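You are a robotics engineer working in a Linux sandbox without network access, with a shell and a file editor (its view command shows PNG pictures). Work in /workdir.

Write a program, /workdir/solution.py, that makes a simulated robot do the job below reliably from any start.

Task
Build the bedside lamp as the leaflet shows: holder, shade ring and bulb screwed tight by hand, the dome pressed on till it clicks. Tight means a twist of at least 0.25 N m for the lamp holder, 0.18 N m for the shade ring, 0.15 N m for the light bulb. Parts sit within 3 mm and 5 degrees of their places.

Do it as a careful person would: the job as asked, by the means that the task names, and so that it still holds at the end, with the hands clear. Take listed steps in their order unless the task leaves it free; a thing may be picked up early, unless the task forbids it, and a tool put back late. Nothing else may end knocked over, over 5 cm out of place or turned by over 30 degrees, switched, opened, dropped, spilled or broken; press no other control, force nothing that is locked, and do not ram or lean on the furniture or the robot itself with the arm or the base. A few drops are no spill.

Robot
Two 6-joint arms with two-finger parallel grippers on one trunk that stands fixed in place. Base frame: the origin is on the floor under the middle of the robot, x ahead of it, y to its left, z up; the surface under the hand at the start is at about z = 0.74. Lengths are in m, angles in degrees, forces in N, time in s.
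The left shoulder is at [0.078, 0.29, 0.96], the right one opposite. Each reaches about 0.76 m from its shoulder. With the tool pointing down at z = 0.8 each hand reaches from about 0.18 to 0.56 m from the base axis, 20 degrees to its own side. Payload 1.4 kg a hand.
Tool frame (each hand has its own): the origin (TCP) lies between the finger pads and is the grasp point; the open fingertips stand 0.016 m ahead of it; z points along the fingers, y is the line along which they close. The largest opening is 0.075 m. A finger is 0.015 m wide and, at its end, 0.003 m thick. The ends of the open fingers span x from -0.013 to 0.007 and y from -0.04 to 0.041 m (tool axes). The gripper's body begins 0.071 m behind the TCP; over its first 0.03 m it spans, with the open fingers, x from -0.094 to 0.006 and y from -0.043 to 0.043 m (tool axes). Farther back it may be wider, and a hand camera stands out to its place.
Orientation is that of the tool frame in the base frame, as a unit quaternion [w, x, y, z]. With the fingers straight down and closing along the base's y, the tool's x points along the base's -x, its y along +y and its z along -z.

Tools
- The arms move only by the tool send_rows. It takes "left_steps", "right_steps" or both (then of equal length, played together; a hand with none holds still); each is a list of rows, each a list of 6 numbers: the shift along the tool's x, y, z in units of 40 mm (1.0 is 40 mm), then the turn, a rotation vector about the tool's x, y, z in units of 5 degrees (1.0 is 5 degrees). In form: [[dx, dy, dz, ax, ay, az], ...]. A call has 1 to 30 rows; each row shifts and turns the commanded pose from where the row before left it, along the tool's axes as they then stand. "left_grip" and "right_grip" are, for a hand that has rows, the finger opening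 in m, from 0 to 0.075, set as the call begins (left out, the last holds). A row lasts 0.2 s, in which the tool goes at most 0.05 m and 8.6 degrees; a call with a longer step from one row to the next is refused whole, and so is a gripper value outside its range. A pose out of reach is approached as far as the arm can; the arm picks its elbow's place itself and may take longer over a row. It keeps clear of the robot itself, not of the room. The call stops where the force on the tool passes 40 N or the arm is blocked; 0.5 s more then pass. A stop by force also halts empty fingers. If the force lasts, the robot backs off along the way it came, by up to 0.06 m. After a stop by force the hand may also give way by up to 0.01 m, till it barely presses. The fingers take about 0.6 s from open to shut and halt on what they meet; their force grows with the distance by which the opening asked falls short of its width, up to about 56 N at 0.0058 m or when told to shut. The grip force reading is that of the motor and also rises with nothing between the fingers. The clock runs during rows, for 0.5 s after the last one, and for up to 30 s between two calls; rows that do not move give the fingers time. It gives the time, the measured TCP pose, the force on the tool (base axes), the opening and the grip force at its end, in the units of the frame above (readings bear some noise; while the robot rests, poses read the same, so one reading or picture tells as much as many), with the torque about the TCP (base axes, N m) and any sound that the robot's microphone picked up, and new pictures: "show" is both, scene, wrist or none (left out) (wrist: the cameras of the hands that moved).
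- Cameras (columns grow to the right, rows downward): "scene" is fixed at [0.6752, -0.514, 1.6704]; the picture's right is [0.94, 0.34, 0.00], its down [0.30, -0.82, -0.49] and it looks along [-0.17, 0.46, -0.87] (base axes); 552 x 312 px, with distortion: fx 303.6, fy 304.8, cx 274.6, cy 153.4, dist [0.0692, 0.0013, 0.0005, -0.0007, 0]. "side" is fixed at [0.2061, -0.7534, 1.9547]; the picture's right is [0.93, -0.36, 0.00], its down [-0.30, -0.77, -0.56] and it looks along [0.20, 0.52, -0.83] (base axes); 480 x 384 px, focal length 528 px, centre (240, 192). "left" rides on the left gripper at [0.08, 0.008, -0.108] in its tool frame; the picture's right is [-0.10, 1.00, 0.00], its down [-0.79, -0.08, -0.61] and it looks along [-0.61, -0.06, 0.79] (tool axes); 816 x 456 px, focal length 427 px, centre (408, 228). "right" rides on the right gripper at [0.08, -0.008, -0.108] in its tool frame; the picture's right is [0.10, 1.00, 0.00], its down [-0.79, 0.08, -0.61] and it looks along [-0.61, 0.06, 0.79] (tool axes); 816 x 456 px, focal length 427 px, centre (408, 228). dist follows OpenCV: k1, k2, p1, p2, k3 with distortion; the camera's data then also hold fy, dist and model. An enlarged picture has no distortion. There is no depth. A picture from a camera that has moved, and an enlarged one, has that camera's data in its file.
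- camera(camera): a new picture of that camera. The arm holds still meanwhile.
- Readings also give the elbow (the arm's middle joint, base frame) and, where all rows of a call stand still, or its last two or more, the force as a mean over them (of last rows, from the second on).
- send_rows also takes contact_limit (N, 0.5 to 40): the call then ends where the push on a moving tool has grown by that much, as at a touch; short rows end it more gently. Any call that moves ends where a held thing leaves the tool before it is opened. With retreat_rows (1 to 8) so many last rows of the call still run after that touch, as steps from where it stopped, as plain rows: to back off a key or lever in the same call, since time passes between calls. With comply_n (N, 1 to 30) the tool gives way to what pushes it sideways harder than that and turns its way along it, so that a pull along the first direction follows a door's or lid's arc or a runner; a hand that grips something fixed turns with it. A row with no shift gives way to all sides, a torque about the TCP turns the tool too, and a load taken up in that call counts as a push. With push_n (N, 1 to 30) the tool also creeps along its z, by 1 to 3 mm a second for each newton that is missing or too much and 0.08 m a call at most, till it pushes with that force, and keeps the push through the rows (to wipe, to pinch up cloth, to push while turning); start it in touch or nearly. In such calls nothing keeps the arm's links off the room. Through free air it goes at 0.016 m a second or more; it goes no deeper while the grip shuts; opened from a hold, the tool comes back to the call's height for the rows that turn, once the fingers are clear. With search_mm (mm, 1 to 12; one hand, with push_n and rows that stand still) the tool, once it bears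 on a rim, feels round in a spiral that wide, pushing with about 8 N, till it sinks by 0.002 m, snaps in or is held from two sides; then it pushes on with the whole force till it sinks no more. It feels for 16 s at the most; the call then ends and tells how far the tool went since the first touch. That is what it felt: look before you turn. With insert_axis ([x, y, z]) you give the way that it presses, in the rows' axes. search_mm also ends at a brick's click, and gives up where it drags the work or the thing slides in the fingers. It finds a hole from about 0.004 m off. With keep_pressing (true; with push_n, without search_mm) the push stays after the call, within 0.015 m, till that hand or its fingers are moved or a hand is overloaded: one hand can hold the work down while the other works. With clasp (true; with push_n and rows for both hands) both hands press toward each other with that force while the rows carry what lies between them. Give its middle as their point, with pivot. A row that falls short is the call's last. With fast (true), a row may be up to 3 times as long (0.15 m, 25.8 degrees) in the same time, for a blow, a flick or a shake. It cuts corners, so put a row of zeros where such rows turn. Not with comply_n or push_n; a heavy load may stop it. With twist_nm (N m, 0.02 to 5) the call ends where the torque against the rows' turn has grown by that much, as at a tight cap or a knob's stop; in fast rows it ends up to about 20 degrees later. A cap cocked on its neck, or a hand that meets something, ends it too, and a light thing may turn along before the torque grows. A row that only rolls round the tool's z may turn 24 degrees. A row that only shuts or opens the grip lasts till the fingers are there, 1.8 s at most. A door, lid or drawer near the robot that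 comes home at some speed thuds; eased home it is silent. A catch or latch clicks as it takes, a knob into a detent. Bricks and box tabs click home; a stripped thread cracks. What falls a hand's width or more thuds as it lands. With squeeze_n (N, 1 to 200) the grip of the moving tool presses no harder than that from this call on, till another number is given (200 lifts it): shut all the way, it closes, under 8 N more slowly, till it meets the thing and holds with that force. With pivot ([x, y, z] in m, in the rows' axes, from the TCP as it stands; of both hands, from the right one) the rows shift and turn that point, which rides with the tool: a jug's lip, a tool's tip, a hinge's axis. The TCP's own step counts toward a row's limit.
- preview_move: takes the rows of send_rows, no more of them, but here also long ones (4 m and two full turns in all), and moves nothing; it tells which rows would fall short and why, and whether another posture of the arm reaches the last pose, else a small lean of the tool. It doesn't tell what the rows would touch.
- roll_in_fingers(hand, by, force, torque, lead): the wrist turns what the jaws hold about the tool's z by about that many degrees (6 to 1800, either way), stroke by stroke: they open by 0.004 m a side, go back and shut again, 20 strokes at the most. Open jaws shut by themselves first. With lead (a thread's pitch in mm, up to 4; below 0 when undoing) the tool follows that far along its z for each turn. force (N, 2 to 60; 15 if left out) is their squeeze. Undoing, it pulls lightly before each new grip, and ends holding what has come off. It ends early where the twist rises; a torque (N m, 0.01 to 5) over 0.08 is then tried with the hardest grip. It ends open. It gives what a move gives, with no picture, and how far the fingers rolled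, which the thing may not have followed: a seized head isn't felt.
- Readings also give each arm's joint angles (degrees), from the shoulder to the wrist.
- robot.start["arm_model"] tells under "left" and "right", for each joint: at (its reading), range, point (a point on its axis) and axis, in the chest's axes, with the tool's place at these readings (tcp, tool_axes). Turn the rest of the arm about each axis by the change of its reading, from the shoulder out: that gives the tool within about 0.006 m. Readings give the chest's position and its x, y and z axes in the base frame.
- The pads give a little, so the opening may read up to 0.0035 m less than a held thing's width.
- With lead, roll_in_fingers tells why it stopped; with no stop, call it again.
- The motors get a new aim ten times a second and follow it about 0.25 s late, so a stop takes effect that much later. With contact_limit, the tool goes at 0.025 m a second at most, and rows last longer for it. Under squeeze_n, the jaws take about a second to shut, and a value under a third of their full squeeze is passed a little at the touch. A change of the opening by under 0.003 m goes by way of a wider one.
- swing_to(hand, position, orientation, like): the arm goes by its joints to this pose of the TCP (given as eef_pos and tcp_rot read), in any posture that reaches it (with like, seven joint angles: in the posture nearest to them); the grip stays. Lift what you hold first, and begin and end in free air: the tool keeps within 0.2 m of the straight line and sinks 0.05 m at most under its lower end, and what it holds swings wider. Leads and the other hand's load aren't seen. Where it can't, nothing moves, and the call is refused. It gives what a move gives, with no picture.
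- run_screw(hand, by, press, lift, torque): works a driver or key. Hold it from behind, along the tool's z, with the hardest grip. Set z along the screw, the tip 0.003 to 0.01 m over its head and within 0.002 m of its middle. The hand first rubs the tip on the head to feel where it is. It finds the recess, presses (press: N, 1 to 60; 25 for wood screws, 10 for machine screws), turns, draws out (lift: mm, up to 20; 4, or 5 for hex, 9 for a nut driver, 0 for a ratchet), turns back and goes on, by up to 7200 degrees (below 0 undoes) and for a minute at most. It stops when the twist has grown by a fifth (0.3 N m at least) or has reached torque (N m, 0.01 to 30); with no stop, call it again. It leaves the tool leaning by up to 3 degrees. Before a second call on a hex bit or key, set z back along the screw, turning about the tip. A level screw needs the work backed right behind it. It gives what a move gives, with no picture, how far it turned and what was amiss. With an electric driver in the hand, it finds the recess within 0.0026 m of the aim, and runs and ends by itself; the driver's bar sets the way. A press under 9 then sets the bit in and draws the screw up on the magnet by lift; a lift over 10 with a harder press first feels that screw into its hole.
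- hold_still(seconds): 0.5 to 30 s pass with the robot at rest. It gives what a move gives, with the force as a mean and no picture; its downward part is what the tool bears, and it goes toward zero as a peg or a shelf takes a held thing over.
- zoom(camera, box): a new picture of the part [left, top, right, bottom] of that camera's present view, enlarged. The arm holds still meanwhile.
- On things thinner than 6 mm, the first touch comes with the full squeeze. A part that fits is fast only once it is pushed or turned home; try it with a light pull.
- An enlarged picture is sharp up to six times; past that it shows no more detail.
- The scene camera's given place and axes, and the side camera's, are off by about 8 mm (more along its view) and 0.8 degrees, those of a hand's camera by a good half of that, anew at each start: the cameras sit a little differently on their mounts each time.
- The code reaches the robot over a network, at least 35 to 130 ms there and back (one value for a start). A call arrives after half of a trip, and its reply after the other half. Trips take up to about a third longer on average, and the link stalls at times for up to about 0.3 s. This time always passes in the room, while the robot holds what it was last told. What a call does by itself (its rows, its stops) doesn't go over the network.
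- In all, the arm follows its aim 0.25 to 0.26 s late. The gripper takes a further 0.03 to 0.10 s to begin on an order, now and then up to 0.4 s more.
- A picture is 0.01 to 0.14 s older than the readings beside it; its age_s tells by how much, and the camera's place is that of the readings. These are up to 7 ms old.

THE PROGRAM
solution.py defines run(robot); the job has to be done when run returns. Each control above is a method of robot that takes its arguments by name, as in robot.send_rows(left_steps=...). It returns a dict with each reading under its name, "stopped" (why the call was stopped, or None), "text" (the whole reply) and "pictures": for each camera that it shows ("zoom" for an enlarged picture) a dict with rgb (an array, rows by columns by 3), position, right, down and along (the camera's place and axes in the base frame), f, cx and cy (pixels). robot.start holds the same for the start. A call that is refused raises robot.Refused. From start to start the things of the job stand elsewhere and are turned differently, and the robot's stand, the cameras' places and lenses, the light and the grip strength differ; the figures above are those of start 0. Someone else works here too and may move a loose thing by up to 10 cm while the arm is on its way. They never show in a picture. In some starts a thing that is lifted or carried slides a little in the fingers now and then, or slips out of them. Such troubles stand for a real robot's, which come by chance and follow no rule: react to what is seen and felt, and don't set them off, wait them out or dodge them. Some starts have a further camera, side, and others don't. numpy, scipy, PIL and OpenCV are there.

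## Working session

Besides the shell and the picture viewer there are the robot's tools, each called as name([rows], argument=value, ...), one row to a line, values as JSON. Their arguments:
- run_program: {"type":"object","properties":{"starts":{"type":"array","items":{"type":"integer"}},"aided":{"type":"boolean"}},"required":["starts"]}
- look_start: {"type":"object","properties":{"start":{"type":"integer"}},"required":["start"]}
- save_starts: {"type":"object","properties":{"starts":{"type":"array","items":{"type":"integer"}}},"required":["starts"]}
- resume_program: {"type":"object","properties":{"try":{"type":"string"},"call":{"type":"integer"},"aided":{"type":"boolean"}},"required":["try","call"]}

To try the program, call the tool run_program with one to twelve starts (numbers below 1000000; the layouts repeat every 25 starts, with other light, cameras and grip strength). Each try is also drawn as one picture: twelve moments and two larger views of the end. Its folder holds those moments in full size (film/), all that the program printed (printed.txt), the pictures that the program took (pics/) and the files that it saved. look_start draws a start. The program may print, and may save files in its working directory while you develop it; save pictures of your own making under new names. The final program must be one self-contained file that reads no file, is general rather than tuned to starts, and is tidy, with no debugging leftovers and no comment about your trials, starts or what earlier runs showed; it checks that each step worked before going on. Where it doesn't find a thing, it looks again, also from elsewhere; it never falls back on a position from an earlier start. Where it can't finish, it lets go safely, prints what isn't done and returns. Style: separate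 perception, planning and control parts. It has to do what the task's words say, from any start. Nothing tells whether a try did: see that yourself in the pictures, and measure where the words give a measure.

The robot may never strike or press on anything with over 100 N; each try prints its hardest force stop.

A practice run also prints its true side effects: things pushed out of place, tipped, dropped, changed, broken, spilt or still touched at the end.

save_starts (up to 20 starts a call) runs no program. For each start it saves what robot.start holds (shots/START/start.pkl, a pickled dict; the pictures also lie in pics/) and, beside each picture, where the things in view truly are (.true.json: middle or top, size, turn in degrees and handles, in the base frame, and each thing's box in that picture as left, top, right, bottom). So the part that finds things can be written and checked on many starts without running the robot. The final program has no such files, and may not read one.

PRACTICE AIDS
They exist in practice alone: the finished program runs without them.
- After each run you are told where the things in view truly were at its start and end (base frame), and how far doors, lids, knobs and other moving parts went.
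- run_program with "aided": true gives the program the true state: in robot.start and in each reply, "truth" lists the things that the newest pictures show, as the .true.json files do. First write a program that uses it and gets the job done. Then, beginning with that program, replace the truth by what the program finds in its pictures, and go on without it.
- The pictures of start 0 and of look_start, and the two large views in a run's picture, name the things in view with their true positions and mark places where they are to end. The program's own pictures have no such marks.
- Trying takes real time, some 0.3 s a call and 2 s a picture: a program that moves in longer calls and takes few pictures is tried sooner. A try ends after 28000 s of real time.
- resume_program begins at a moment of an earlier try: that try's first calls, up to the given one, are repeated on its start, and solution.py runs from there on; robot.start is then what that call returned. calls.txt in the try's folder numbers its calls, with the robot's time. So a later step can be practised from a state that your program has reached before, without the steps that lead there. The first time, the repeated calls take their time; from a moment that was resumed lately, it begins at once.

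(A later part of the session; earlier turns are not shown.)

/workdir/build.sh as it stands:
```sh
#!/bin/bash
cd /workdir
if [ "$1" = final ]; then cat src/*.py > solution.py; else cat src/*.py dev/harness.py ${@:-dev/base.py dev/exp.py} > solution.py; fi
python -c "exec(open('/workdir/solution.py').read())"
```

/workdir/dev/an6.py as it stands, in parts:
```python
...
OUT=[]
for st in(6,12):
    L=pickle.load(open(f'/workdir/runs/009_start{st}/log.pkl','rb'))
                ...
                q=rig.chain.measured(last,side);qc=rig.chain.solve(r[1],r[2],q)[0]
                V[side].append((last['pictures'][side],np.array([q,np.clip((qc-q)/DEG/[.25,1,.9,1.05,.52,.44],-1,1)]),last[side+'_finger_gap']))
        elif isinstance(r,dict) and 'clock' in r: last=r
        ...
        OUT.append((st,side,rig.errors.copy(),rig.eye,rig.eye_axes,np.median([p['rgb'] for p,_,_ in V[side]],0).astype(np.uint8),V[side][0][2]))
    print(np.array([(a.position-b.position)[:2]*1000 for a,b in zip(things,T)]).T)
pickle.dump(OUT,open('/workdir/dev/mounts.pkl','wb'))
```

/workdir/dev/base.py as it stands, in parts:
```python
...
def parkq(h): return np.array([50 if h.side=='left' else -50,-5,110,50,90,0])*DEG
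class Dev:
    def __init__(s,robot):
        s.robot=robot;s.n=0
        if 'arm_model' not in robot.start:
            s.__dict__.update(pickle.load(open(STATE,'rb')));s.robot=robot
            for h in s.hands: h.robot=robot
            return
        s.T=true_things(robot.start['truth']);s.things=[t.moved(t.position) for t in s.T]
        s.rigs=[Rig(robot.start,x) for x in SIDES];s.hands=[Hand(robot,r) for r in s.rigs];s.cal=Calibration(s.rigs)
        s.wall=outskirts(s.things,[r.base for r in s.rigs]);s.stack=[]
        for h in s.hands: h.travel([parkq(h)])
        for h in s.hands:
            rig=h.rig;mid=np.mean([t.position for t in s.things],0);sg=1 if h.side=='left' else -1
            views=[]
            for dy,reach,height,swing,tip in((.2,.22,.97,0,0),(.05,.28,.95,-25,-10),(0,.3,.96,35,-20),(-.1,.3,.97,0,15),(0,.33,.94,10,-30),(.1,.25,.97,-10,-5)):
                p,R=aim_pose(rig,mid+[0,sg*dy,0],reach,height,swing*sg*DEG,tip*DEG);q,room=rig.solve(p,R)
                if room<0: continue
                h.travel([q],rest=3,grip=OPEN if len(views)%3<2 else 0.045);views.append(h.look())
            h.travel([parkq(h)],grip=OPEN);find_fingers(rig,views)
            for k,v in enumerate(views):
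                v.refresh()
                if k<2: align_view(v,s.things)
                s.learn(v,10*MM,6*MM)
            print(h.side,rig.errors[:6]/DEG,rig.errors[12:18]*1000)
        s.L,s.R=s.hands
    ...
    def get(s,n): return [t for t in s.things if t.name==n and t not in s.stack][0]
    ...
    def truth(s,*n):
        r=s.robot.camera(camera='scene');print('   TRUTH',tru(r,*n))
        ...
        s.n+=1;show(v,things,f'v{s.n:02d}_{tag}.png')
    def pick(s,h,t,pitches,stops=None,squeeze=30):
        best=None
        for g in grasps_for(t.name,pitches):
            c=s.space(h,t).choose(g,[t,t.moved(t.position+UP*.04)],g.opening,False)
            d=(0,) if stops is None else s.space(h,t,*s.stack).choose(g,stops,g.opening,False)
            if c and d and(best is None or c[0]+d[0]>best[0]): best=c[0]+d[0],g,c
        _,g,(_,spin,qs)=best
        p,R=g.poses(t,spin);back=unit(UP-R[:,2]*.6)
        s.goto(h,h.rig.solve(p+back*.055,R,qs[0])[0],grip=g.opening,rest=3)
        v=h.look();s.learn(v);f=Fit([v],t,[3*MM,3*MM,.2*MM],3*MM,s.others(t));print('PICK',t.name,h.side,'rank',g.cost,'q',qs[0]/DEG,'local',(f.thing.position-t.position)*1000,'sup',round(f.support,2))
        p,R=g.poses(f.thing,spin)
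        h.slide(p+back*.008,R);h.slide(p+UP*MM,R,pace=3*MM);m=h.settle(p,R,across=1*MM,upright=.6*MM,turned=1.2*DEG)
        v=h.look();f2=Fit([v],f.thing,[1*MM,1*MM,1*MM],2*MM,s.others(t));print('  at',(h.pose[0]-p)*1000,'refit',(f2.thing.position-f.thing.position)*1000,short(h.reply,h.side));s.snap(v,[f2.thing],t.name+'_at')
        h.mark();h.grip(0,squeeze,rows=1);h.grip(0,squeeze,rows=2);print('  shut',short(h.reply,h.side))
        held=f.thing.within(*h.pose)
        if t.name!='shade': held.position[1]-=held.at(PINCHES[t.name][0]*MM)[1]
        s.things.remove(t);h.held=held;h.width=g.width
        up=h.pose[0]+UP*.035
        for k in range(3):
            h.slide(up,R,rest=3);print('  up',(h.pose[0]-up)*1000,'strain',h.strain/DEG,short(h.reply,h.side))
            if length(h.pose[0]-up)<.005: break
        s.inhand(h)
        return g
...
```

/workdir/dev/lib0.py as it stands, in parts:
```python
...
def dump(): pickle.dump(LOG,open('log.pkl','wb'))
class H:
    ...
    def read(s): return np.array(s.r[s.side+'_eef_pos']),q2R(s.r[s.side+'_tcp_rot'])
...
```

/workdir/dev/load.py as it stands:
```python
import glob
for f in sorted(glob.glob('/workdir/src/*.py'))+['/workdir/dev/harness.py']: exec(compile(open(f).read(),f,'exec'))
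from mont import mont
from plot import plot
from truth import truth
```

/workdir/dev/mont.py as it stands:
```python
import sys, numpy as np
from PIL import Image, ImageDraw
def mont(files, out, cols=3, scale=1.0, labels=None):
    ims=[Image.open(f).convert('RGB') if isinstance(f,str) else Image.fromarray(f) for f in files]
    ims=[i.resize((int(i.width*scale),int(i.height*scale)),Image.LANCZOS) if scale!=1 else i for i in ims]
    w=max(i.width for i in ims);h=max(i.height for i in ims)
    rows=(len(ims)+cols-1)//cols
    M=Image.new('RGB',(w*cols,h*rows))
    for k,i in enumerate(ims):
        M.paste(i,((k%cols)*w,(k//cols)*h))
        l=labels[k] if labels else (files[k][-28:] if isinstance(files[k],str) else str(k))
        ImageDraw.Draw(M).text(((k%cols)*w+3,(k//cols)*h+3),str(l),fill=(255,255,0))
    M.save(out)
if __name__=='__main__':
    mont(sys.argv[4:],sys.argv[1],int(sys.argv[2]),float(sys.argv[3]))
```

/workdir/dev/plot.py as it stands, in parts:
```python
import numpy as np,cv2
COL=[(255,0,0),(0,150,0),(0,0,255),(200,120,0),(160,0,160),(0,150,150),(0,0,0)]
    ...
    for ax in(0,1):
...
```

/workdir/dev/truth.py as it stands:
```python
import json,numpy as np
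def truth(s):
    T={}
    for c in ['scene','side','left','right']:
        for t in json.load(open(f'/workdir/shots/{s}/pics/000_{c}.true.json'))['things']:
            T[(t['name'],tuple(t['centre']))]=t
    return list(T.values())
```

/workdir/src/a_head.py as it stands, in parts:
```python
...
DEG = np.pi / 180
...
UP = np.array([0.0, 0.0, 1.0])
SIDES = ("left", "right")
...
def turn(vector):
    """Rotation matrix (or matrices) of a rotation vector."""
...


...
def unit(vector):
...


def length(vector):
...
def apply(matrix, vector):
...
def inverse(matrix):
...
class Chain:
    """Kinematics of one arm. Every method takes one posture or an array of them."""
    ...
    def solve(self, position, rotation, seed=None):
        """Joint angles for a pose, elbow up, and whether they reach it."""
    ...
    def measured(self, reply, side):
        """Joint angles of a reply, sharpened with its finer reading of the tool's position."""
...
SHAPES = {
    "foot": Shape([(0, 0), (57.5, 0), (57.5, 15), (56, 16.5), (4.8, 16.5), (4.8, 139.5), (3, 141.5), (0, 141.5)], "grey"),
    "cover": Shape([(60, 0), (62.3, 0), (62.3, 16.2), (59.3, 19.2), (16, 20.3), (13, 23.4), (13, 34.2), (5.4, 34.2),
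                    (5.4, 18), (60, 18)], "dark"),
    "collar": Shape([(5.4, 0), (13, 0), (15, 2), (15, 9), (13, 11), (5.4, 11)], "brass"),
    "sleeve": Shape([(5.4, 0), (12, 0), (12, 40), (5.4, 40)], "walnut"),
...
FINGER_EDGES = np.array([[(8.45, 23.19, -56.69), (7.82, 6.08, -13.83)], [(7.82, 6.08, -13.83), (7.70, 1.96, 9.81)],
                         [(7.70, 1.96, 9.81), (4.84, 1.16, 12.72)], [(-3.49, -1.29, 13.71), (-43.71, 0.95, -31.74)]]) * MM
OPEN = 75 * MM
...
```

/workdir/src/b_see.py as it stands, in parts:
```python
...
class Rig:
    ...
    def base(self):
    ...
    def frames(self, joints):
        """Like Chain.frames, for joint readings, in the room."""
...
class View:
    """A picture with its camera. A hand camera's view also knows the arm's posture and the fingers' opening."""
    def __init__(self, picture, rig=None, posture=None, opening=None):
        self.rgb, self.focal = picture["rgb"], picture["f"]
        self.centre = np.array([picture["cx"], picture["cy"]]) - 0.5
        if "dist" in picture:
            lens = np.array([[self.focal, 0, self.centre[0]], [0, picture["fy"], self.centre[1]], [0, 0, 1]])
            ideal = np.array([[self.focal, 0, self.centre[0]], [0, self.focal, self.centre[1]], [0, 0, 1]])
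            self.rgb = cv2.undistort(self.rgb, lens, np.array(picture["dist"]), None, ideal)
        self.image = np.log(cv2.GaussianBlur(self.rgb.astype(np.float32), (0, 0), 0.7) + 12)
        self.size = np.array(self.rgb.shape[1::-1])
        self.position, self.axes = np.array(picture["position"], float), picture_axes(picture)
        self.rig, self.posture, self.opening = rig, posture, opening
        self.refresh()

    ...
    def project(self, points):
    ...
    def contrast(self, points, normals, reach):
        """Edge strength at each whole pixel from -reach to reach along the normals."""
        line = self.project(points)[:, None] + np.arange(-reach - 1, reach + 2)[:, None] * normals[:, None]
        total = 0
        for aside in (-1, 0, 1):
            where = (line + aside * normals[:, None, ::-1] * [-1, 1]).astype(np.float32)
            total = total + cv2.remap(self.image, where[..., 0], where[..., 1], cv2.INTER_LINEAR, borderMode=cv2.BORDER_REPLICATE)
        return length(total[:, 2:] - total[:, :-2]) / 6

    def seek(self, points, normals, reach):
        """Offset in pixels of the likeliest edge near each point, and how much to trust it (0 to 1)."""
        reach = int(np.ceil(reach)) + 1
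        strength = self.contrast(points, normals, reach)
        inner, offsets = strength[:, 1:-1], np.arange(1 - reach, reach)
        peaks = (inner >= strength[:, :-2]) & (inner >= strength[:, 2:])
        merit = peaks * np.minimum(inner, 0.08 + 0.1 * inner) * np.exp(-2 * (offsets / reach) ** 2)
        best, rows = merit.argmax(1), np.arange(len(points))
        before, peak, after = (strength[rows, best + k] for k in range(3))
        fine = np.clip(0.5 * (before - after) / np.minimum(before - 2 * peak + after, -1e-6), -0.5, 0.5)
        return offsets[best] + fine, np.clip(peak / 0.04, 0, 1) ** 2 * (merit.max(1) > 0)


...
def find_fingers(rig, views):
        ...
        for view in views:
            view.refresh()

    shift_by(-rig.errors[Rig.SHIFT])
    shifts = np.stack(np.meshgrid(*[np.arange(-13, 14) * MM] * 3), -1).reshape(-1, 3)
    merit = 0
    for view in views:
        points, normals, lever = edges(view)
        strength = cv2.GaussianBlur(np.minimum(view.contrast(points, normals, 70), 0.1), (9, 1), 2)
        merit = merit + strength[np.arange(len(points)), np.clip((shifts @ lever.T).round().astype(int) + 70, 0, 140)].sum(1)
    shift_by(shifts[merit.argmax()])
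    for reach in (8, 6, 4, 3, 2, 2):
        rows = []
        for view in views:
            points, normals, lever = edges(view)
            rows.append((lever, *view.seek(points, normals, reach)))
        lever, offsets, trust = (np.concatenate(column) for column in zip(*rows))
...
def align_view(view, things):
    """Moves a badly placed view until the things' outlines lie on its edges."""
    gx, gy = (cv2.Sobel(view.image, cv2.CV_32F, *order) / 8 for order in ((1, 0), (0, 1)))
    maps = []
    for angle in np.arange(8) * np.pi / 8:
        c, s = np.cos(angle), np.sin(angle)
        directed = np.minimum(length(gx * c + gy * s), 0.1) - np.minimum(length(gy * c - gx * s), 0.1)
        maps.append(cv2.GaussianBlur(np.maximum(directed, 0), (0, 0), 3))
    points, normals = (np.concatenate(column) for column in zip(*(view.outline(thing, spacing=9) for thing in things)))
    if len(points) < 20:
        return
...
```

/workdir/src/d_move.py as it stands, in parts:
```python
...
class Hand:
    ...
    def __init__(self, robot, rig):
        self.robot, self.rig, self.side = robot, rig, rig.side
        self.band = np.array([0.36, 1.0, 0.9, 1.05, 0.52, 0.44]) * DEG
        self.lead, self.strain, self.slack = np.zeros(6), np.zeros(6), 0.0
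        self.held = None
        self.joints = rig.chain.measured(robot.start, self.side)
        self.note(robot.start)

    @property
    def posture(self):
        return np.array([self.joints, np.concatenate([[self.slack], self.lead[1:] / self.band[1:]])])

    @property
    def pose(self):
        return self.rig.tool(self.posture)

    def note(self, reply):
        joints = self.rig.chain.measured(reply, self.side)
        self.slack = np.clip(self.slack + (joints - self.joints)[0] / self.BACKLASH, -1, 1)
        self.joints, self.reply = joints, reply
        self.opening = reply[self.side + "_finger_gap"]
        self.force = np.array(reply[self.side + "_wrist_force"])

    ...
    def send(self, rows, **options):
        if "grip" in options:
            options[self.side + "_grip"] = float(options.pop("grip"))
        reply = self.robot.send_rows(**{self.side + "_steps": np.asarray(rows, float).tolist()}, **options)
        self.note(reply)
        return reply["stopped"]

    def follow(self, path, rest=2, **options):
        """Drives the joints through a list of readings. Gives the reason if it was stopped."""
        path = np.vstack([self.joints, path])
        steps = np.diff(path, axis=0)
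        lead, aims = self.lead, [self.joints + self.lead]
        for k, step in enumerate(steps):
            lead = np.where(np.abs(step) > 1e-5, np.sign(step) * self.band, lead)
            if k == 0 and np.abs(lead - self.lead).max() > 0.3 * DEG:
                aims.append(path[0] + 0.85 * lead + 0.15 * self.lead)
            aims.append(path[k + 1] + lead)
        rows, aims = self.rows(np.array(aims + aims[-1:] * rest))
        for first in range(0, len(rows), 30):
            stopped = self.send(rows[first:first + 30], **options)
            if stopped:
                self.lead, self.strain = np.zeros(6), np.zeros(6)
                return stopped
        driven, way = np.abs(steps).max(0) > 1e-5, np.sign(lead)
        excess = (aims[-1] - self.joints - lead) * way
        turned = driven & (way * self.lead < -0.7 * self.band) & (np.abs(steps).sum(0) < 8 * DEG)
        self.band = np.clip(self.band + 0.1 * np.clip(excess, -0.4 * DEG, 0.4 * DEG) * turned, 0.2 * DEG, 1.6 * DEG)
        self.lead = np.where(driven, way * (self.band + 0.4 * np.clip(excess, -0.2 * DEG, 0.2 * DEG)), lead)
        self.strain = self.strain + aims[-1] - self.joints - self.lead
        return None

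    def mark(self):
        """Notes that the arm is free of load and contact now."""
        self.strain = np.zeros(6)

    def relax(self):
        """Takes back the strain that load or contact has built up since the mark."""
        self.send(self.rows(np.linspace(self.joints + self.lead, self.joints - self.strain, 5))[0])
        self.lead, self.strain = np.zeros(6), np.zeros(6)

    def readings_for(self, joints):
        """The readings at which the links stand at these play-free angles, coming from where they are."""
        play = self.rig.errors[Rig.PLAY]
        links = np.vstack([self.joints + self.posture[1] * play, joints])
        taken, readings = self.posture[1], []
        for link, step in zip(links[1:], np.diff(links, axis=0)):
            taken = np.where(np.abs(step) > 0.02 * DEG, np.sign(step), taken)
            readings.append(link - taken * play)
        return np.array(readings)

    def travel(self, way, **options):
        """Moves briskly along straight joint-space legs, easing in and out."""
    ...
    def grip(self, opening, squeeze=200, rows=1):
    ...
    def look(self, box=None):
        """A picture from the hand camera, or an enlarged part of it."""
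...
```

```bash
cd /workdir; python - <<'E'
p='/workdir/src/b_see.py';s=open(p).read()
s=s.replace("self.image = np.log(cv2.GaussianBlur(self.rgb.astype(np.float32), (0, 0), 0.7) + 12)","self.image = cv2.GaussianBlur(self.rgb.astype(np.float32), (0, 0), 0.7) + 12")
s=s.replace('''"""Edge strength at each whole pixel from -reach to reach along the normals."""''','''"""Slope of the picture, and its brightness, at each whole pixel from -reach to reach along the normals."""''')
s=s.replace("return length(total[:, 2:] - total[:, :-2]) / 6","return length(total[:, 2:] - total[:, :-2]) / 2, total[:, 1:-1].mean(2)")
s=s.replace('''        strength = self.contrast(points, normals, reach)
        inner, offsets = strength[:, 1:-1], np.arange(1 - reach, reach)
        peaks = (inner >= strength[:, :-2]) & (inner >= strength[:, 2:])
        merit = peaks * np.minimum(inner, 0.08 + 0.1 * inner) * np.exp(-2 * (offsets / reach) ** 2)
        best, rows = merit.argmax(1), np.arange(len(points))
        before, peak, after = (strength[rows, best + k] for k in range(3))
''','''        slope, brightness = self.contrast(points, normals, reach)
        strength, offsets = (slope / brightness)[:, 1:-1], np.arange(1 - reach, reach)
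        peaks = (slope[:, 1:-1] >= slope[:, :-2]) & (slope[:, 1:-1] >= slope[:, 2:])
        merit = peaks * np.minimum(strength, 0.08 + 0.1 * strength) * np.exp(-2 * (offsets / reach) ** 2)
        best, rows = merit.argmax(1), np.arange(len(points))
        before, peak, after = (slope[rows, best + k] for k in range(3))
''').replace("np.clip(peak / 0.04, 0, 1)","np.clip(strength[rows, best] / 0.04, 0, 1)")
s=s.replace("np.minimum(view.contrast(points, normals, 70), 0.1)","np.minimum(np.divide(*view.contrast(points, normals, 70)), 0.1)")
s=s.replace("cv2.Sobel(view.image,","cv2.Sobel(np.log(view.image),")
open(p,'w').write(s)
p='/workdir/dev/an6.py';s=open(p).read()
s=s.replace("    print(np.array([(a.pos","    pickle.dump((start['arm_model'],{s:(r.errors,r.eye,r.eye_axes) for s,r in rigs.items()},[(t.name,t.position,u.position) for t,u in zip(things,T)],{s:[(things.index(t),po,se,W) for t,po,se,W in cal.sightings[s]] for s in SIDES}),open(f'/workdir/dev/sight{st}.pkl','wb'))\n    print(np.array([(a.pos").replace("np.clip((qc-q)/DEG/[.25,1,.9,1.05,.52,.44],-1,1)","np.clip((qc-q)/DEG/[.2,1,.9,1.05,.52,.44],[-1]+[-3]*5,[1]+[3]*5)").replace("for st in(6,12):","for st in map(int,sys.argv[1:]):").replace("mounts.pkl'","mounts%d.pkl'%st")
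open(p,'w').write(s)
E
export OMP_NUM_THREADS=1 OPENBLAS_NUM_THREADS=1; python dev/an6.py 6 > /tmp/o6 & python dev/an6.py 12 | grep foot; wait; grep foot /tmp/o6
cat > dev/an7.py <<'E'
exec(open('/workdir/dev/load.py').read())
from scipy.optimize import least_squares
G={'off':(6,np.array([.5,.5,.5,4,4,4])*DEG),'mt':(3,.004),'mr':(3,.008),'bt':(3,.03),'br':(3,.01),'flex':(6,.002),'play':(6,.003),'gain':(6,.02),'f':(1,.01),'k':(1,.02),'len':(4,.003),'c':(2,.01)}
def torque(ch,q):
    T,R,P,A=ch.frames(q)
    m=[(0.5*(P[:,1]+P[:,2]),1.24,1),(0.5*(P[:,2]+P[:,3]),.85,2),(0.5*(P[:,3]+P[:,4]),.46,3),(P[:,4],.35,4),(P[:,5]+0.06*R[:,:,2],.7,5)]
    return np.stack([sum((A[:,i]*np.cross(c-P[:,i],[0,0,-9.8*w])).sum(1) for c,w,k in m if k>=i) for i in range(6)],1)
for st in(6,12):
    M,RG,TH,S=pickle.load(open(f'/workdir/dev/sight{st}.pkl','rb'))
    names=[t[0] for t in TH];X0=np.array([t[2]+UP*SHAPES[t[0]].height/2 for t in TH]);D={}
    for s in SIDES:
        ch=Chain(M[s],[0,0,.96],np.eye(3));i,po,se,W=map(np.array,zip(*S[s]));D[s]=ch,i,po,se,W,torque(ch,po[:,0])
    for use in([],['flex'],['flex','br'],['flex','gain'],['flex','f','k'],['flex','len']):
        use=['off','mt','mr','bt','play']+use;n=sum(G[k][0] for k in use)
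        def unpack(x):
            p={k:np.zeros(m) for k,(m,_) in G.items()};i=0
            for k in use: p[k]=x[i:i+G[k][0]]*G[k][1];i+=G[k][0]
            return p
        def err(x):
            X=X0+x[2*n:2*n+39].reshape(-1,3)*[.0004,.0004,.0002];sc=1+x[2*n+39:]*.01;out=[]
            for j,s in enumerate(SIDES):
                ch,i,po,se,W,tau=D[s];p=unpack(x[j*n:j*n+n]);q=po[:,0]
                T,R,P,A=ch.frames(q+p['off']+p['play']*po[:,1]+p['flex']*tau+p['gain']*(q-ch.rest))
                T=T+(unit(np.diff(P[:,1:],axis=1))*p['len'][:,None]).sum(1)
                B=turn(p['br']);T=(T-ch.points[0])@B.T+ch.points[0]+p['bt'];R=B@R@turn(p['mr'])
                Y=apply(inverse(R@RG[s][2]),X[i]-T-R@(RG[s][1]+p['mt']))
                se=se*sc[i,None];r2=(se[:,:2]**2).sum(1)/se[:,2]**2;se=se*np.c_[1+p['f']+p['k']*r2,1+p['f']+p['k']*r2,np.ones(len(se))]
                out.append((Y-se,W,se))
            return out
        def f(x): return np.concatenate([apply(W,e).ravel() for e,W,_ in err(x)]+[x])
        x=np.zeros(2*n+52)
        for j,s in enumerate(SIDES): e=RG[s][0];x[j*n:j*n+21]=np.r_[e[:6]/G['off'][1],e[15:18]/.004,e[18:]/.008,e[12:15]/.03,e[6:12]/.003]
        r=least_squares(f,x,loss='soft_l1',max_nfev=12)
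        print(st,use[5:],'cost',round(r.cost))
        for j,(e,W,se) in enumerate(err(r.x)):
            p=unpack(r.x[j*n:j*n+n]);ray=unit(se);lat=length(e-ray*(e*ray).sum(1)[:,None])
            print('    %.2f'%(np.median(lat)*1000),' '.join(k+str((p[k]*(1000 if k in('mt','bt','len') else 100 if k in('gain','f','k') else 57.3)).round(1 if k not in('play','flex') else 3).tolist()) for k in use if k not in('mr','play') and (k in('mt',use[-1]) or len(use)<7)))
    print(dict(zip(names,r.x[2*n+39:].round(1).tolist())))
E
python dev/an7.py
```

```text
    cover:-0.2%±0.3,0.8,z-0.1 sleeve:1.4%±0.2,1.0,z-0.4 bead:0.5%±1.1,1.4,z-0.7 collar:0.7%±0.3,0.8,z0.0 foot:-0.9%±0.4,1.3,z0.8 shade:-0.8%±0.7,1.7,z-0.6 holder:1.1%±0.5,0.8,z0.3 ring:0.4%±0.4,1.1,z0.3 stand:-0.0%±0.2,0.8,z-0.1 bulb:-0.2%±0.6,1.2,z0.5 dome:0.3%±0.2,1.2,z0.2 spacer:2.7%±0.5,1.1,z-0.4
    bead:1.0%±0.6,0.6,z-0.3 spacer:1.7%±0.2,0.8,z0.2 shade:0.0%±0.1,0.6,z0.1 foot:-1.2%±0.6,0.8,z0.5 cover:-0.4%±0.2,0.4,z-0.1 sleeve:1.0%±0.1,0.6,z-0.2 collar:0.0%±0.2,0.6,z0.1 ring:0.6%±0.1,0.5,z-0.1 dome:0.6%±0.3,1.0,z0.2 holder:0.4%±0.2,0.5,z0.1 bulb:-0.3%±0.3,0.4,z-0.0 stand:0.1%±0.1,0.4,z0.0
    foot:-0.8%±0.5,0.7,z0.2 cover:-0.1%±0.2,0.7,z-0.2 collar:0.4%±0.6,0.6,z0.1 sleeve:1.4%±0.2,0.8,z-0.3 spacer:1.9%±0.3,0.9,z-0.2 shade:-0.3%±0.4,1.0,z-0.1 holder:1.1%±0.3,0.5,z0.1 ring:-0.2%±0.2,0.6,z-0.1 bulb:-1.0%±0.4,0.7,z0.4 dome:0.6%±0.5,1.4,z0.3 stand:-0.6%±0.2,0.9,z0.2 bead:1.8%±0.8,2.5,z1.0
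    foot:-1.0%±0.4,0.8,z0.3 spacer:2.6%±0.6,1.1,z-0.5 shade:-0.3%±0.2,0.7,z-0.2 cover:-0.5%±0.3,0.8,z-0.1 collar:-0.2%±0.6,0.8,z0.2 bead:0.4%±0.5,1.0,z0.4 holder:0.0%±0.2,0.7,z0.2 sleeve:0.9%±0.6,0.5,z0.0 dome:1.0%±0.6,1.3,z-0.1 ring:-0.6%±0.2,0.6,z-0.0
6 [] cost 504
    0.79 off[-0.0, 0.9, -0.3, -0.4, -0.9, -0.4] mt[-1.8, -0.9, -7.4] bt[1.4, 3.1, 1.1]
    1.01 off[-0.1, 0.9, -0.1, 6.3, 0.1, -2.7] mt[0.4, -1.6, -0.8] bt[28.0, 3.0, -4.3]
6 ['flex'] cost 479
    0.78 off[-0.0, 0.7, -0.2, -0.4, -0.9, -0.4] mt[-1.9, -0.7, -7.6] bt[1.5, 2.6, 0.4] flex[0.0, 0.018, 0.002, 0.004, 0.0, 0.0]
    0.96 off[-0.1, 0.7, -0.0, 6.3, 0.2, -2.7] mt[0.3, -1.7, -0.7] bt[28.0, 3.3, -4.1] flex[-0.0, 0.022, -0.003, 0.002, -0.001, -0.0]
6 ['flex', 'br'] cost 386
    0.64 mt[-2.3, 0.1, -7.7] br[0.1, -0.3, 0.0]
    0.83 mt[-0.4, -2.0, -1.0] br[0.0, -0.6, -0.0]
6 ['flex', 'gain'] cost 437
    0.75 mt[-2.2, -0.7, -7.2] gain[-0.1, 0.2, -0.3, -0.3, -0.2, -0.1]
    0.89 mt[-0.1, -1.8, -0.7] gain[-0.6, 0.2, -0.4, -0.3, 0.1, 0.4]
6 ['flex', 'f', 'k'] cost 428
    0.71 mt[-1.0, -0.6, -8.6] k[-0.0]
    0.91 mt[0.9, -1.8, -1.4] k[-0.1]
6 ['flex', 'len'] cost 412
    0.75 mt[-2.3, -0.7, -7.7] len[-1.0, -0.2, -0.7, 0.5]
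    0.83 mt[-0.6, -1.8, -1.0] len[-1.5, -2.2, -1.1, 1.0]
{'foot': 0.2, 'cover': -0.2, 'collar': -0.1, 'sleeve': -0.2, 'bead': -0.2, 'spacer': -0.6, 'shade': -0.3, 'holder': -0.4, 'ring': -0.1, 'bulb': 0.0, 'dome': -0.7, 'stand': -0.0}
12 [] cost 419
    1.03 off[-0.4, 1.4, 0.1, 5.5, -0.9, 1.7] mt[4.1, -10.4, -6.5] bt[27.8, 4.4, -4.9]
    0.57 off[0.1, 0.1, -0.7, 3.3, 0.5, -0.7] mt[6.1, -2.7, -5.5] bt[11.4, 0.9, -7.3]
12 ['flex'] cost 442
    1.05 off[-0.4, 1.0, 0.2, 5.4, -0.9, 1.7] mt[3.8, -10.6, -5.9] bt[28.2, 4.1, -5.0] flex[0.0, 0.023, 0.034, 0.041, 0.001, -0.0]
    0.59 off[0.1, -0.3, -0.4, 3.1, 0.5, -0.7] mt[5.8, -2.7, -5.4] bt[11.9, 1.4, -6.7] flex[0.0, 0.028, 0.014, 0.013, -0.003, 0.0]
12 ['flex', 'br'] cost 450
    0.99 mt[3.7, -9.6, -6.3] br[0.3, -0.3, 0.1]
    0.57 mt[5.5, -2.8, -5.6] br[0.0, -0.2, 0.1]
12 ['flex', 'gain'] cost 491
    1.05 mt[3.4, -10.3, -6.3] gain[-0.3, 0.0, -0.4, -0.3, 0.0, -0.4]
    0.64 mt[6.0, -2.7, -5.6] gain[-0.0, 0.1, -0.2, -0.1, 0.1, 0.1]
12 ['flex', 'f', 'k'] cost 432
    1.06 mt[5.1, -10.3, -6.8] k[0.0]
    0.59 mt[6.2, -2.8, -6.0] k[-0.1]
12 ['flex', 'len'] cost 422
    1.01 mt[3.2, -10.4, -5.8] len[-1.3, -0.6, -1.9, 1.3]
    0.55 mt[5.3, -2.8, -5.4] len[-0.8, -1.0, -1.3, 1.0]
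{'foot': 0.3, 'cover': -0.2, 'collar': -0.3, 'sleeve': -0.6, 'bead': -0.5, 'spacer': -1.1, 'shade': -0.2, 'holder': -0.6, 'ring': -0.3, 'bulb': -0.0, 'dome': -0.2, 'stand': -0.2}
```

```bash
cd /workdir; cat > dev/an8.py <<'E'
exec(open('/workdir/dev/load.py').read())
ims=[]
for st in(6,12):
  for _,side,e,eye,axes,med,gap in pickle.load(open(f'/workdir/dev/mounts{st}.pkl','rb')):
    R=turn(e[18:]);pic=dict(rgb=med,f=427,cx=408,cy=228,position=R@(eye+e[15:18]),**dict(zip(('right','down','along'),(R@axes).T)))
    v=View(pic);S=2.5
    im=cv2.resize((255*(med/255)**.5).astype(np.uint8),None,fx=S,fy=S,interpolation=cv2.INTER_CUBIC)
    for sg in(1,-1):
        for a,b in FINGER_EDGES:
            for u in v.project((np.linspace(a,b,12)+[0,gap/2,0])*[1,sg,1]): cv2.circle(im,tuple(((u+.5)*S-.5).round().astype(int).tolist()),1,(255,0,0),-1)
    c=(v.project(np.zeros(3))*S).astype(int);ims.append(im[c[1]-170:c[1]+330,c[0]-470:c[0]+470].copy());print(st,side,e[15:18]*1000)
mont(ims,'/workdir/view/a.png',2)
E
rm view/a.png; python dev/an8.py
```

```text
6 left [-1.6 -0.3 -7.5]
6 right [ 0.2 -2.3 -0.9]
12 left [  3.9 -10.2  -6.7]
12 right [ 5.9 -3.6 -5.7]
```

View /workdir/view/a.png

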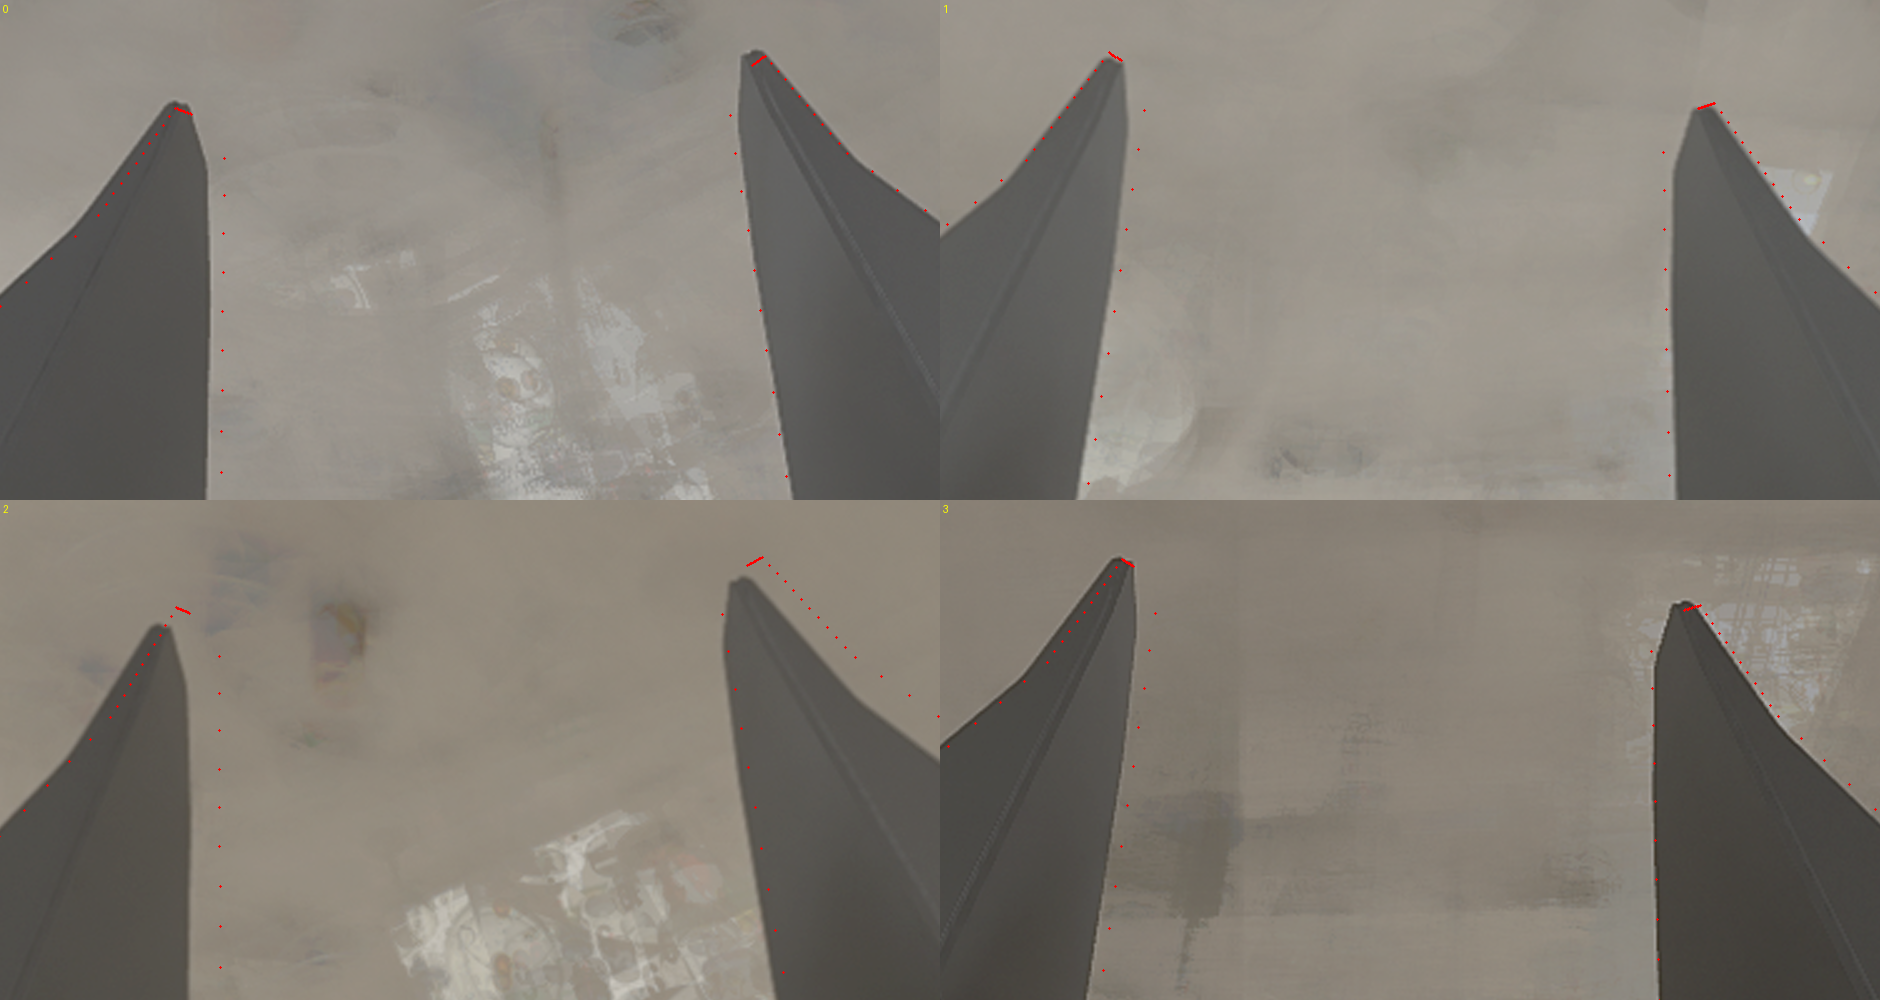

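```bash
cd /workdir; python - <<'E'
p='/workdir/src/d_move.py';s=open(p).read()
a=s.index("    def follow(");b=s.index("    def readings_for")
s=s[:a]+'''    def follow(self, path, rest=2, **options):
        """Drives the joints through a list of readings. Gives the reason if it was stopped."""
        path = np.vstack([self.joints, path])
        steps = np.diff(path, axis=0)
        lead, aims = self.lead, [self.joints + self.lead]
        for k, step in enumerate(steps):
            lead = np.where(np.abs(step) > 1e-5, np.sign(step) * self.band, lead)
            if k == 0 and np.abs(lead - self.lead).max() > 0.3 * DEG:
                aims.append(path[0] + 0.85 * lead + 0.15 * self.lead)
            aims.append(path[k + 1] + lead)
        stopped = self.play(np.array(aims[1:] + aims[-1:] * rest) + self.sag, **options)
        if not stopped:
            driven, way = np.abs(steps).max(0) > 1e-5, np.sign(lead)
            excess = (self.aim - self.joints - self.sag - lead) * way
            turned = driven & (way * self.lead < -0.7 * self.band) & (np.abs(steps).sum(0) < 8 * DEG) & (np.abs(excess) < 0.6 * DEG)
            self.band = np.clip(self.band + 0.08 * excess * turned, 0.2 * DEG, 1.6 * DEG)
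            self.lead = np.where(driven, way * (self.band + 0.4 * np.clip(excess, -0.2 * DEG, 0.2 * DEG)), lead)
        return stopped

    def play(self, aims, **options):
        """Sends the arm's aim through a list of joint angles."""
        rows, aims = self.rows(np.vstack([self.aim, aims]))
        for first in range(0, len(rows), 30):
            stopped = self.send(rows[first:first + 30], **options)
            if stopped:
                return stopped
        self.aim = aims[-1]
        self.kept_sag = None
        return None

    def relax(self):
        """Takes back the strain that a load or a contact has built up."""
        self.play(np.linspace(self.aim, self.joints, 4)[1:])
        self.lead = np.clip(self.aim - self.joints, -self.band, self.band)

'''+s[b:]
s=s.replace("        self.kept_sag = None\n","")
s=s.replace('''        stopped = self.play(np.array(aims[1:] + aims[-1:] * rest) + self.sag, **options)''','''        sag = self.sag
        stopped = self.play(np.array(aims[1:] + aims[-1:] * rest) + sag, **options)''').replace("self.aim - self.joints - self.sag - lead","self.aim - self.joints - sag - lead")
s=s.replace("self.lead, self.strain, self.slack = np.zeros(6), np.zeros(6), 0.0","self.lead, self.slack = np.zeros(6), 0.0")
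s=s.replace("        self.joints = rig.chain.measured(robot.start, self.side)\n","        self.joints = self.aim = rig.chain.measured(robot.start, self.side)\n")
s=s.replace('''    @property
    def pose(self):''','''    @property
    def sag(self):
        """How far a load or a contact holds each joint back, beyond its friction."""
        return self.aim - self.joints - self.lead

    @property
    def pose(self):''')
s=s.replace('''        self.note(reply)
        return reply["stopped"]''','''        self.note(reply)
        if reply["stopped"]:
            self.aim, self.lead = self.joints, np.zeros(6)
        return reply["stopped"]''')
s=s.replace("self.lead[1:] / self.band[1:]","(self.aim - self.joints)[1:] / self.band[1:]")
open(p,'w').write(s)
p='/workdir/dev/base.py';s=open(p).read()
s=s.replace("h.mark();","").replace("h.strain","h.sag")
s=s.replace("h.travel([q],rest=3,grip=OPEN if len(views)%3<2 else 0.045);views.append(h.look())","""h.travel([q],rest=4,grip=OPEN);views.append(h.look())
                if FING is not None:
                    FING.append((h.side,views[-1].rgb,h.opening,h.posture))
                    if len(views)<4:
                        for g in(.04,.008): h.grip(g,rows=3);FING.append((h.side,h.look().rgb,h.opening,h.posture))""").replace("class Dev:","FING=None\nclass Dev:")
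s=s.replace("def pick(s,h,t,pitches,stops=None,squeeze=30):","def pick(s,h,t,pitches,stops=None,squeeze=30,lift=True):").replace("        up=h.pose[0]","        if not lift: return g\n        up=h.pose[0]")
open(p,'w').write(s)
E
cat > dev/exp.py <<'E'
FING=[]
def run(robot):
    d=Dev(robot);L,R=d.L,d.R
    pickle.dump((FING,{k:v for k,v in robot.start.items()}),open('fing.pkl','wb'))
    f=d.get('foot');h=min(d.hands,key=lambda h:length(h.rig.base-f.position))
    d.pick(h,f,(45,55,62,70),squeeze=200,lift=False);p0,R0=h.pose
    print('R',length((f.position-h.rig.base)[:2])*1000)
    for k in range(9):
        p,R=h.rig.chain.pose(h.aim);q,ok=h.rig.chain.solve(p+UP*.012-.003*unit((p-h.rig.base)*[1,1,0]),turn(-R[:,1]*0.9*DEG)@R,h.aim)
        r=h.play(np.linspace(h.aim,q,3)[1:]);print(k,ok,(h.pose[0]-p0)*1000,(h.aim-h.joints)/DEG,h.force,r and r[:60])
        if r: break
    d.truth('foot')
E
./build.sh
```

```text
(no output)
```

run_program(starts=[4,11,20], aided=true)

```text
start 4: the program ran to its end; ended at 140 s after 78 calls; force stops 0; side effects: lamp foot is still touched; picture: runs/019_start4/film.png
truly, at the start (base frame, m): lamp foot middle [0.674, -0.045, 0.811], turned -43.0 degrees; foot cover middle [0.427, 0.097, 0.757], turned -79.0 degrees; brass collar middle [0.502, -0.032, 0.745], turned -86.0 degrees; wooden sleeve middle [0.523, 0.219, 0.76], turned 165.0 degrees; green bead middle [0.627, 0.124, 0.752], turned -59.0 degrees; brass collar middle [0.661, 0.271, 0.745], turned 78.0 degrees; dark spacer middle [0.53, -0.208, 0.745], turned 7.0 degrees; lamp shade middle [0.68, -0.362, 0.76], turned -27.0 degrees; lamp holder middle [0.391, -0.21, 0.762], turned 100.0 degrees; shade ring middle [0.513, -0.32, 0.748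], turned -85.0 degrees; light bulb middle [0.348, -0.327, 0.778], turned 66.0 degrees; opal dome middle [0.479, -0.462, 0.778], turned -102.0 degrees; bulb stand middle [0.395, -0.32, 0.751], turned -90.0 degrees
truly, at the end (base frame, m): lamp foot middle [0.629, -0.061, 0.811], turned -40.0 degrees; foot cover middle [0.427, 0.097, 0.757], turned -79.0 degrees; brass collar middle [0.502, -0.032, 0.745], turned -86.0 degrees; wooden sleeve middle [0.523, 0.219, 0.76], turned 165.0 degrees; green bead middle [0.627, 0.124, 0.752], turned -59.0 degrees; brass collar middle [0.661, 0.271, 0.745], turned 78.0 degrees; dark spacer middle [0.53, -0.208, 0.745], turned 7.0 degrees; lamp shade middle [0.68, -0.362, 0.76], turned -27.0 degrees; lamp holder middle [0.391, -0.21, 0.762], turned 100.0 degrees; shade ring middle [0.513, -0.32, 0.748], turned -85.0 degrees; light bulb middle [0.348, -0.327, 0.778], turned 66.0 degrees; opal dome middle [0.479, -0.462, 0.778], turned -102.0 degrees; leaflet middle [0.907, -0.075, 0.873], turned -88.0 degrees; bulb stand middle [0.395, -0.32, 0.751], turned -90.0 degrees
left [-0.  -0.1 -0.  -1.4 -1.3 -0.7] [ -0.6   3.8   3.    5.1   4.8 -14.3]
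right [ 0.1 -0.1 -0.1  3.6 -0.1  3.2] [13.  -4.8 -1.6  0.9 -4.9 -1.8]
PICK foot right rank 0 q [23.4 65.4 44.  22.3 89.7 -3.6] local [ 1.9 -0.6  0. ] sup 0.39
  at [1.9 1.6 3.8] refit [-0.4  0.6  0. ] t 127.8 F [-3.4, -1.4, 0.2] M [-0.08, 0.07, -0.02] gap 0.031 gf 0.0 stop None 
  shut t 130.1 F [-6.5, -4.3, 1.2] M [0.18, 0.01, 0.0] gap 0.0091 gf 60.2 stop None 
R 653.230710288743
0 True [-0.5 -0.5 -1.9] [ 0.4 -0.6  1.2 -0.7 -1.   0.1] [6.9 1.3 2.3] None
1 True [-1.2 -0.7 -2.5] [ 0.4 -2.   1.3  0.5 -1.   0. ] [9.6 2.4 0.1] None
2 True [-2.3 -1.3 -2.8] [ 0.3 -3.3  1.4  1.4 -1.1 -0. ] [11.5  4.5 -2.7] None
3 True [-8.1 -3.1 -2.6] [ 0.3 -3.9  0.8  1.4 -1.   0.1] [10.4  3.  -4. ] None
4 True [-13.2  -4.8  -3.5] [ 0.3 -5.   1.   0.9 -0.8  0.2] [12.2  3.8 -6.6] None
5 True [-22.3  -8.3  -2.6] [ 0.3 -5.2  0.1 -0.1 -0.7  0.4] [ 12.8   4.5 -10.2] None
6 True [-28.5 -11.6  -3.2] [ 0.2 -6.1  0.1 -1.1 -0.9  0.4] [ 10.8   4.6 -10.1] None
7 True [-37.7 -15.2  -2.5] [ 0.2 -6.5 -0.5 -2.5 -0.9  0.5] [ 11.2   4.6 -11.8] None
8 True [-46.1 -18.8  -2.2] [ 0.2 -6.9 -1.2 -3.5 -0.9  0.5] [  9.5   3.  -11.4] None
   TRUTH foot [629. -61. 740.] tilt 0 yaw -40.0

start 11: the program ran to its end; ended at 133 s after 78 calls; force stops 0; side effects: lamp foot is still touched; picture: runs/019_start11/film.png
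truly, at the start (base frame, m): lamp foot middle [0.706, -0.009, 0.811], turned -26.0 degrees; foot cover middle [0.736, 0.223, 0.757], turned -135.0 degrees; brass collar middle [0.469, 0.301, 0.745], turned -169.0 degrees; wooden sleeve middle [0.583, 0.156, 0.76], turned -10.0 degrees; green bead middle [0.522, 0.025, 0.752], turned -106.0 degrees; brass collar middle [0.456, 0.393, 0.745], turned -176.0 degrees; dark spacer middle [0.452, 0.073, 0.745], turned -78.0 degrees; lamp shade middle [0.739, -0.242, 0.76], turned 33.0 degrees; lamp holder middle [0.51, -0.098, 0.762], turned -174.0 degrees; shade ring middle [0.548, -0.186, 0.748], turned -97.0 degrees; light bulb middle [0.421, -0.213, 0.783], turned -88.0 degrees; opal dome middle [0.509, -0.352, 0.778], turned -161.0 degrees; bulb stand middle [0.421, -0.213, 0.751], turned -88.0 degrees
truly, at the end (base frame, m): lamp foot middle [0.661, -0.029, 0.811], turned -23.0 degrees; foot cover middle [0.736, 0.223, 0.757], turned -135.0 degrees; brass collar middle [0.469, 0.301, 0.745], turned -169.0 degrees; wooden sleeve middle [0.583, 0.156, 0.76], turned -10.0 degrees; green bead middle [0.522, 0.025, 0.752], turned -106.0 degrees; brass collar middle [0.456, 0.393, 0.745], turned -176.0 degrees; dark spacer middle [0.452, 0.073, 0.745], turned -78.0 degrees; lamp shade middle [0.739, -0.242, 0.76], turned 33.0 degrees; lamp holder middle [0.51, -0.098, 0.762], turned -174.0 degrees; shade ring middle [0.548, -0.186, 0.748], turned -97.0 degrees; light bulb middle [0.421, -0.213, 0.783], turned -88.0 degrees; opal dome middle [0.509, -0.352, 0.778], turned -161.0 degrees; leaflet middle [0.954, 0.022, 0.873], turned -91.0 degrees; bulb stand middle [0.421, -0.213, 0.751], turned -88.0 degrees
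left [-0.  -0.3  0.1  1.5  0.3 -0.7] [ 5.7  3.1  1.3 -6.   4.8  3.7]
right [ 0.2 -0.8  0.1  2.2 -0.6  0.1] [ 7.1 -6.8 -1.3  3.5 -0.7 -7.8]
PICK foot right rank 2 q [25.2 68.4 50.8 -2.7 91.9  0.6] local [ 1.8  0.7 -0.1] sup 0.82
  at [-0.2 -0.3  1.3] refit [ 0.1 -0.   0.2] t 121.8 F [-5.0, -2.0, 0.7] M [-0.02, 0.08, 0.04] gap 0.0317 gf 0.1 stop None 
  shut t 123.9 F [-4.6, -1.8, 1.3] M [-0.1, 0.16, 0.0] gap 0.0093 gf 51.0 stop None 
R 703.1156042834193
0 True [ 0.2 -0.4 -1.2] [ 0.1 -0.8  1.5 -1.1  0.4  0.5] [4.5 2.2 2. ] None
1 True [-0.6 -0.7 -1. ] [ 0.2 -2.1  1.   1.4  0.5  0.5] [11.   4.4 -1.9] None
2 True [-5.6 -2.9 -1.7] [ 0.2 -2.9  0.6  1.5  0.5  0.3] [10.4  4.6 -3.5] None
3 True [-11.5  -5.7  -2.1] [ 0.1 -3.6  0.7  0.5  0.5  0.4] [12.5  5.  -6.5] None
4 True [-18.8  -8.7  -2.2] [ 0.2 -4.   0.3 -0.7  0.6  0.3] [10.7  4.9 -4.9] None
5 True [-23.6 -11.   -3. ] [ 0.2 -5.   0.7 -1.8  0.6  0.3] [11.7  4.6 -8.2] None
6 True [-31.2 -14.7  -3. ] [ 0.2 -5.3  0.1 -2.9  0.6  0.3] [10.   5.  -9.6] None
7 True [-37.7 -18.   -3. ] [ 0.1 -5.7 -0.4 -3.8  0.6  0.3] [ 9.9  3.5 -9.8] None
8 True [-44.4 -21.2  -3.3] [ 0.2 -6.2 -0.8 -4.7  0.6  0.2] [ 10.4   4.7 -10.4] None
   TRUTH foot [661. -28. 740.] tilt 0 yaw -23.0

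start 20: the program ran to its end; ended at 116 s after 70 calls; force stops 0; side effects: lamp foot is still touched; picture: runs/019_start20/film.png
truly, at the start (base frame, m): lamp foot middle [0.321, -0.145, 0.811], turned 150.0 degrees; foot cover middle [0.317, 0.029, 0.757], turned 16.0 degrees; brass collar middle [0.53, 0.187, 0.745], turned -168.0 degrees; wooden sleeve middle [0.494, 0.109, 0.76], turned 138.0 degrees; green bead middle [0.541, -0.026, 0.752], turned 152.0 degrees; brass collar middle [0.521, 0.045, 0.745], turned 52.0 degrees; dark spacer middle [0.348, 0.186, 0.745], turned -177.0 degrees; lamp shade middle [0.588, -0.427, 0.76], turned -72.0 degrees; lamp holder middle [0.306, -0.273, 0.762], turned -77.0 degrees; shade ring middle [0.42, -0.397, 0.748], turned -96.0 degrees; light bulb middle [0.291, -0.355, 0.778], turned 6.0 degrees; opal dome middle [0.361, -0.597, 0.778], turned 130.0 degrees; bulb stand middle [0.31, -0.392, 0.751], turned -107.0 degrees
truly, at the end (base frame, m): lamp foot middle [0.254, -0.183, 0.856], turned 143.0 degrees; foot cover middle [0.317, 0.029, 0.757], turned 16.0 degrees; brass collar middle [0.53, 0.187, 0.745], turned -168.0 degrees; wooden sleeve middle [0.494, 0.109, 0.76], turned 138.0 degrees; green bead middle [0.541, -0.026, 0.752], turned 152.0 degrees; brass collar middle [0.521, 0.045, 0.745], turned 52.0 degrees; dark spacer middle [0.348, 0.186, 0.745], turned -177.0 degrees; lamp shade middle [0.588, -0.427, 0.76], turned -72.0 degrees; lamp holder middle [0.306, -0.273, 0.762], turned -77.0 degrees; shade ring middle [0.42, -0.397, 0.748], turned -96.0 degrees; light bulb middle [0.291, -0.355, 0.778], turned 6.0 degrees; opal dome middle [0.361, -0.597, 0.778],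 turned 130.0 degrees; bulb stand middle [0.31, -0.392, 0.751], turned -107.0 degrees
left [-0.  -0.2  0.1  2.4  0.8  1.2] [ 7.3 -1.7 -1.7 -0.9  1.6 -9.6]
right [-0.2  0.3  0.2 -1.3 -2.9 -0.5] [-1.7 -6.3 -1.8  0.4 -0.9 -3.2]
PICK foot right rank 0 q [ 25.3  -6.9 153.4  -8.4  76.9 -16.1] local [-0.5 -0.7 -0. ] sup 0.76
  at [-0.1 -0.7 -0.1] refit [-0.8  0.9  0.6] t 104.5 F [0.8, -0.9, 1.6] M [-0.02, 0.05, 0.07] gap 0.0312 gf 0.0 stop None 
  shut t 106.5 F [1.2, -2.5, 4.3] M [0.18, 0.57, 0.24] gap 0.0094 gf 58.0 stop None 
R 309.30367858698486
0 True [-4.1 -4.1 -0.4] [ 0.1 -1.8  0.3  0.2 -0.3 -0.7] [ 5.8  1.9 -9.3] None
1 True [-18.7 -12.7  -0.6] [-0.  -2.3 -0.6 -1.6 -0.9 -0.2] [ 2.5  0.5 -8.1] None
2 True [-32.5 -20.3   1. ] [-0.2 -2.8 -1.1 -3.9 -1.4  0.1] [  4.    1.1 -12.3] None
3 True [-46.1 -27.7   3.7] [-0.3 -2.8 -1.9 -5.9 -1.8  0.1] [  2.5   2.1 -13.1] None
4 True [-51.8 -31.2  10.8] [-0.6 -2.7 -2.6 -6.  -2.3  0. ] [  1.5   1.4 -13.4] None
5 True [-56.1 -35.2  16.6] [-0.5 -2.9 -3.5 -5.7 -2.7 -0. ] [  0.6   1.3 -14.5] None
6 True [-63.6 -40.1  21.6] [-0.2 -2.7 -4.6 -6.2 -2.7 -0. ] [ -1.2   0.1 -16.7] None
7 True [-63.8 -40.3  33. ] [-0.4 -2.3 -4.8 -5.9 -3.  -0.1] [  0.1   1.7 -14.4] None
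8 True [-65.  -41.3  43.7] [-0.4 -2.5 -4.7 -6.2 -3.2 -0.1] [ -1.    0.5 -15.6] None
   TRUTH foot [ 254. -183.  781.] tilt 3 yaw 143.0
```

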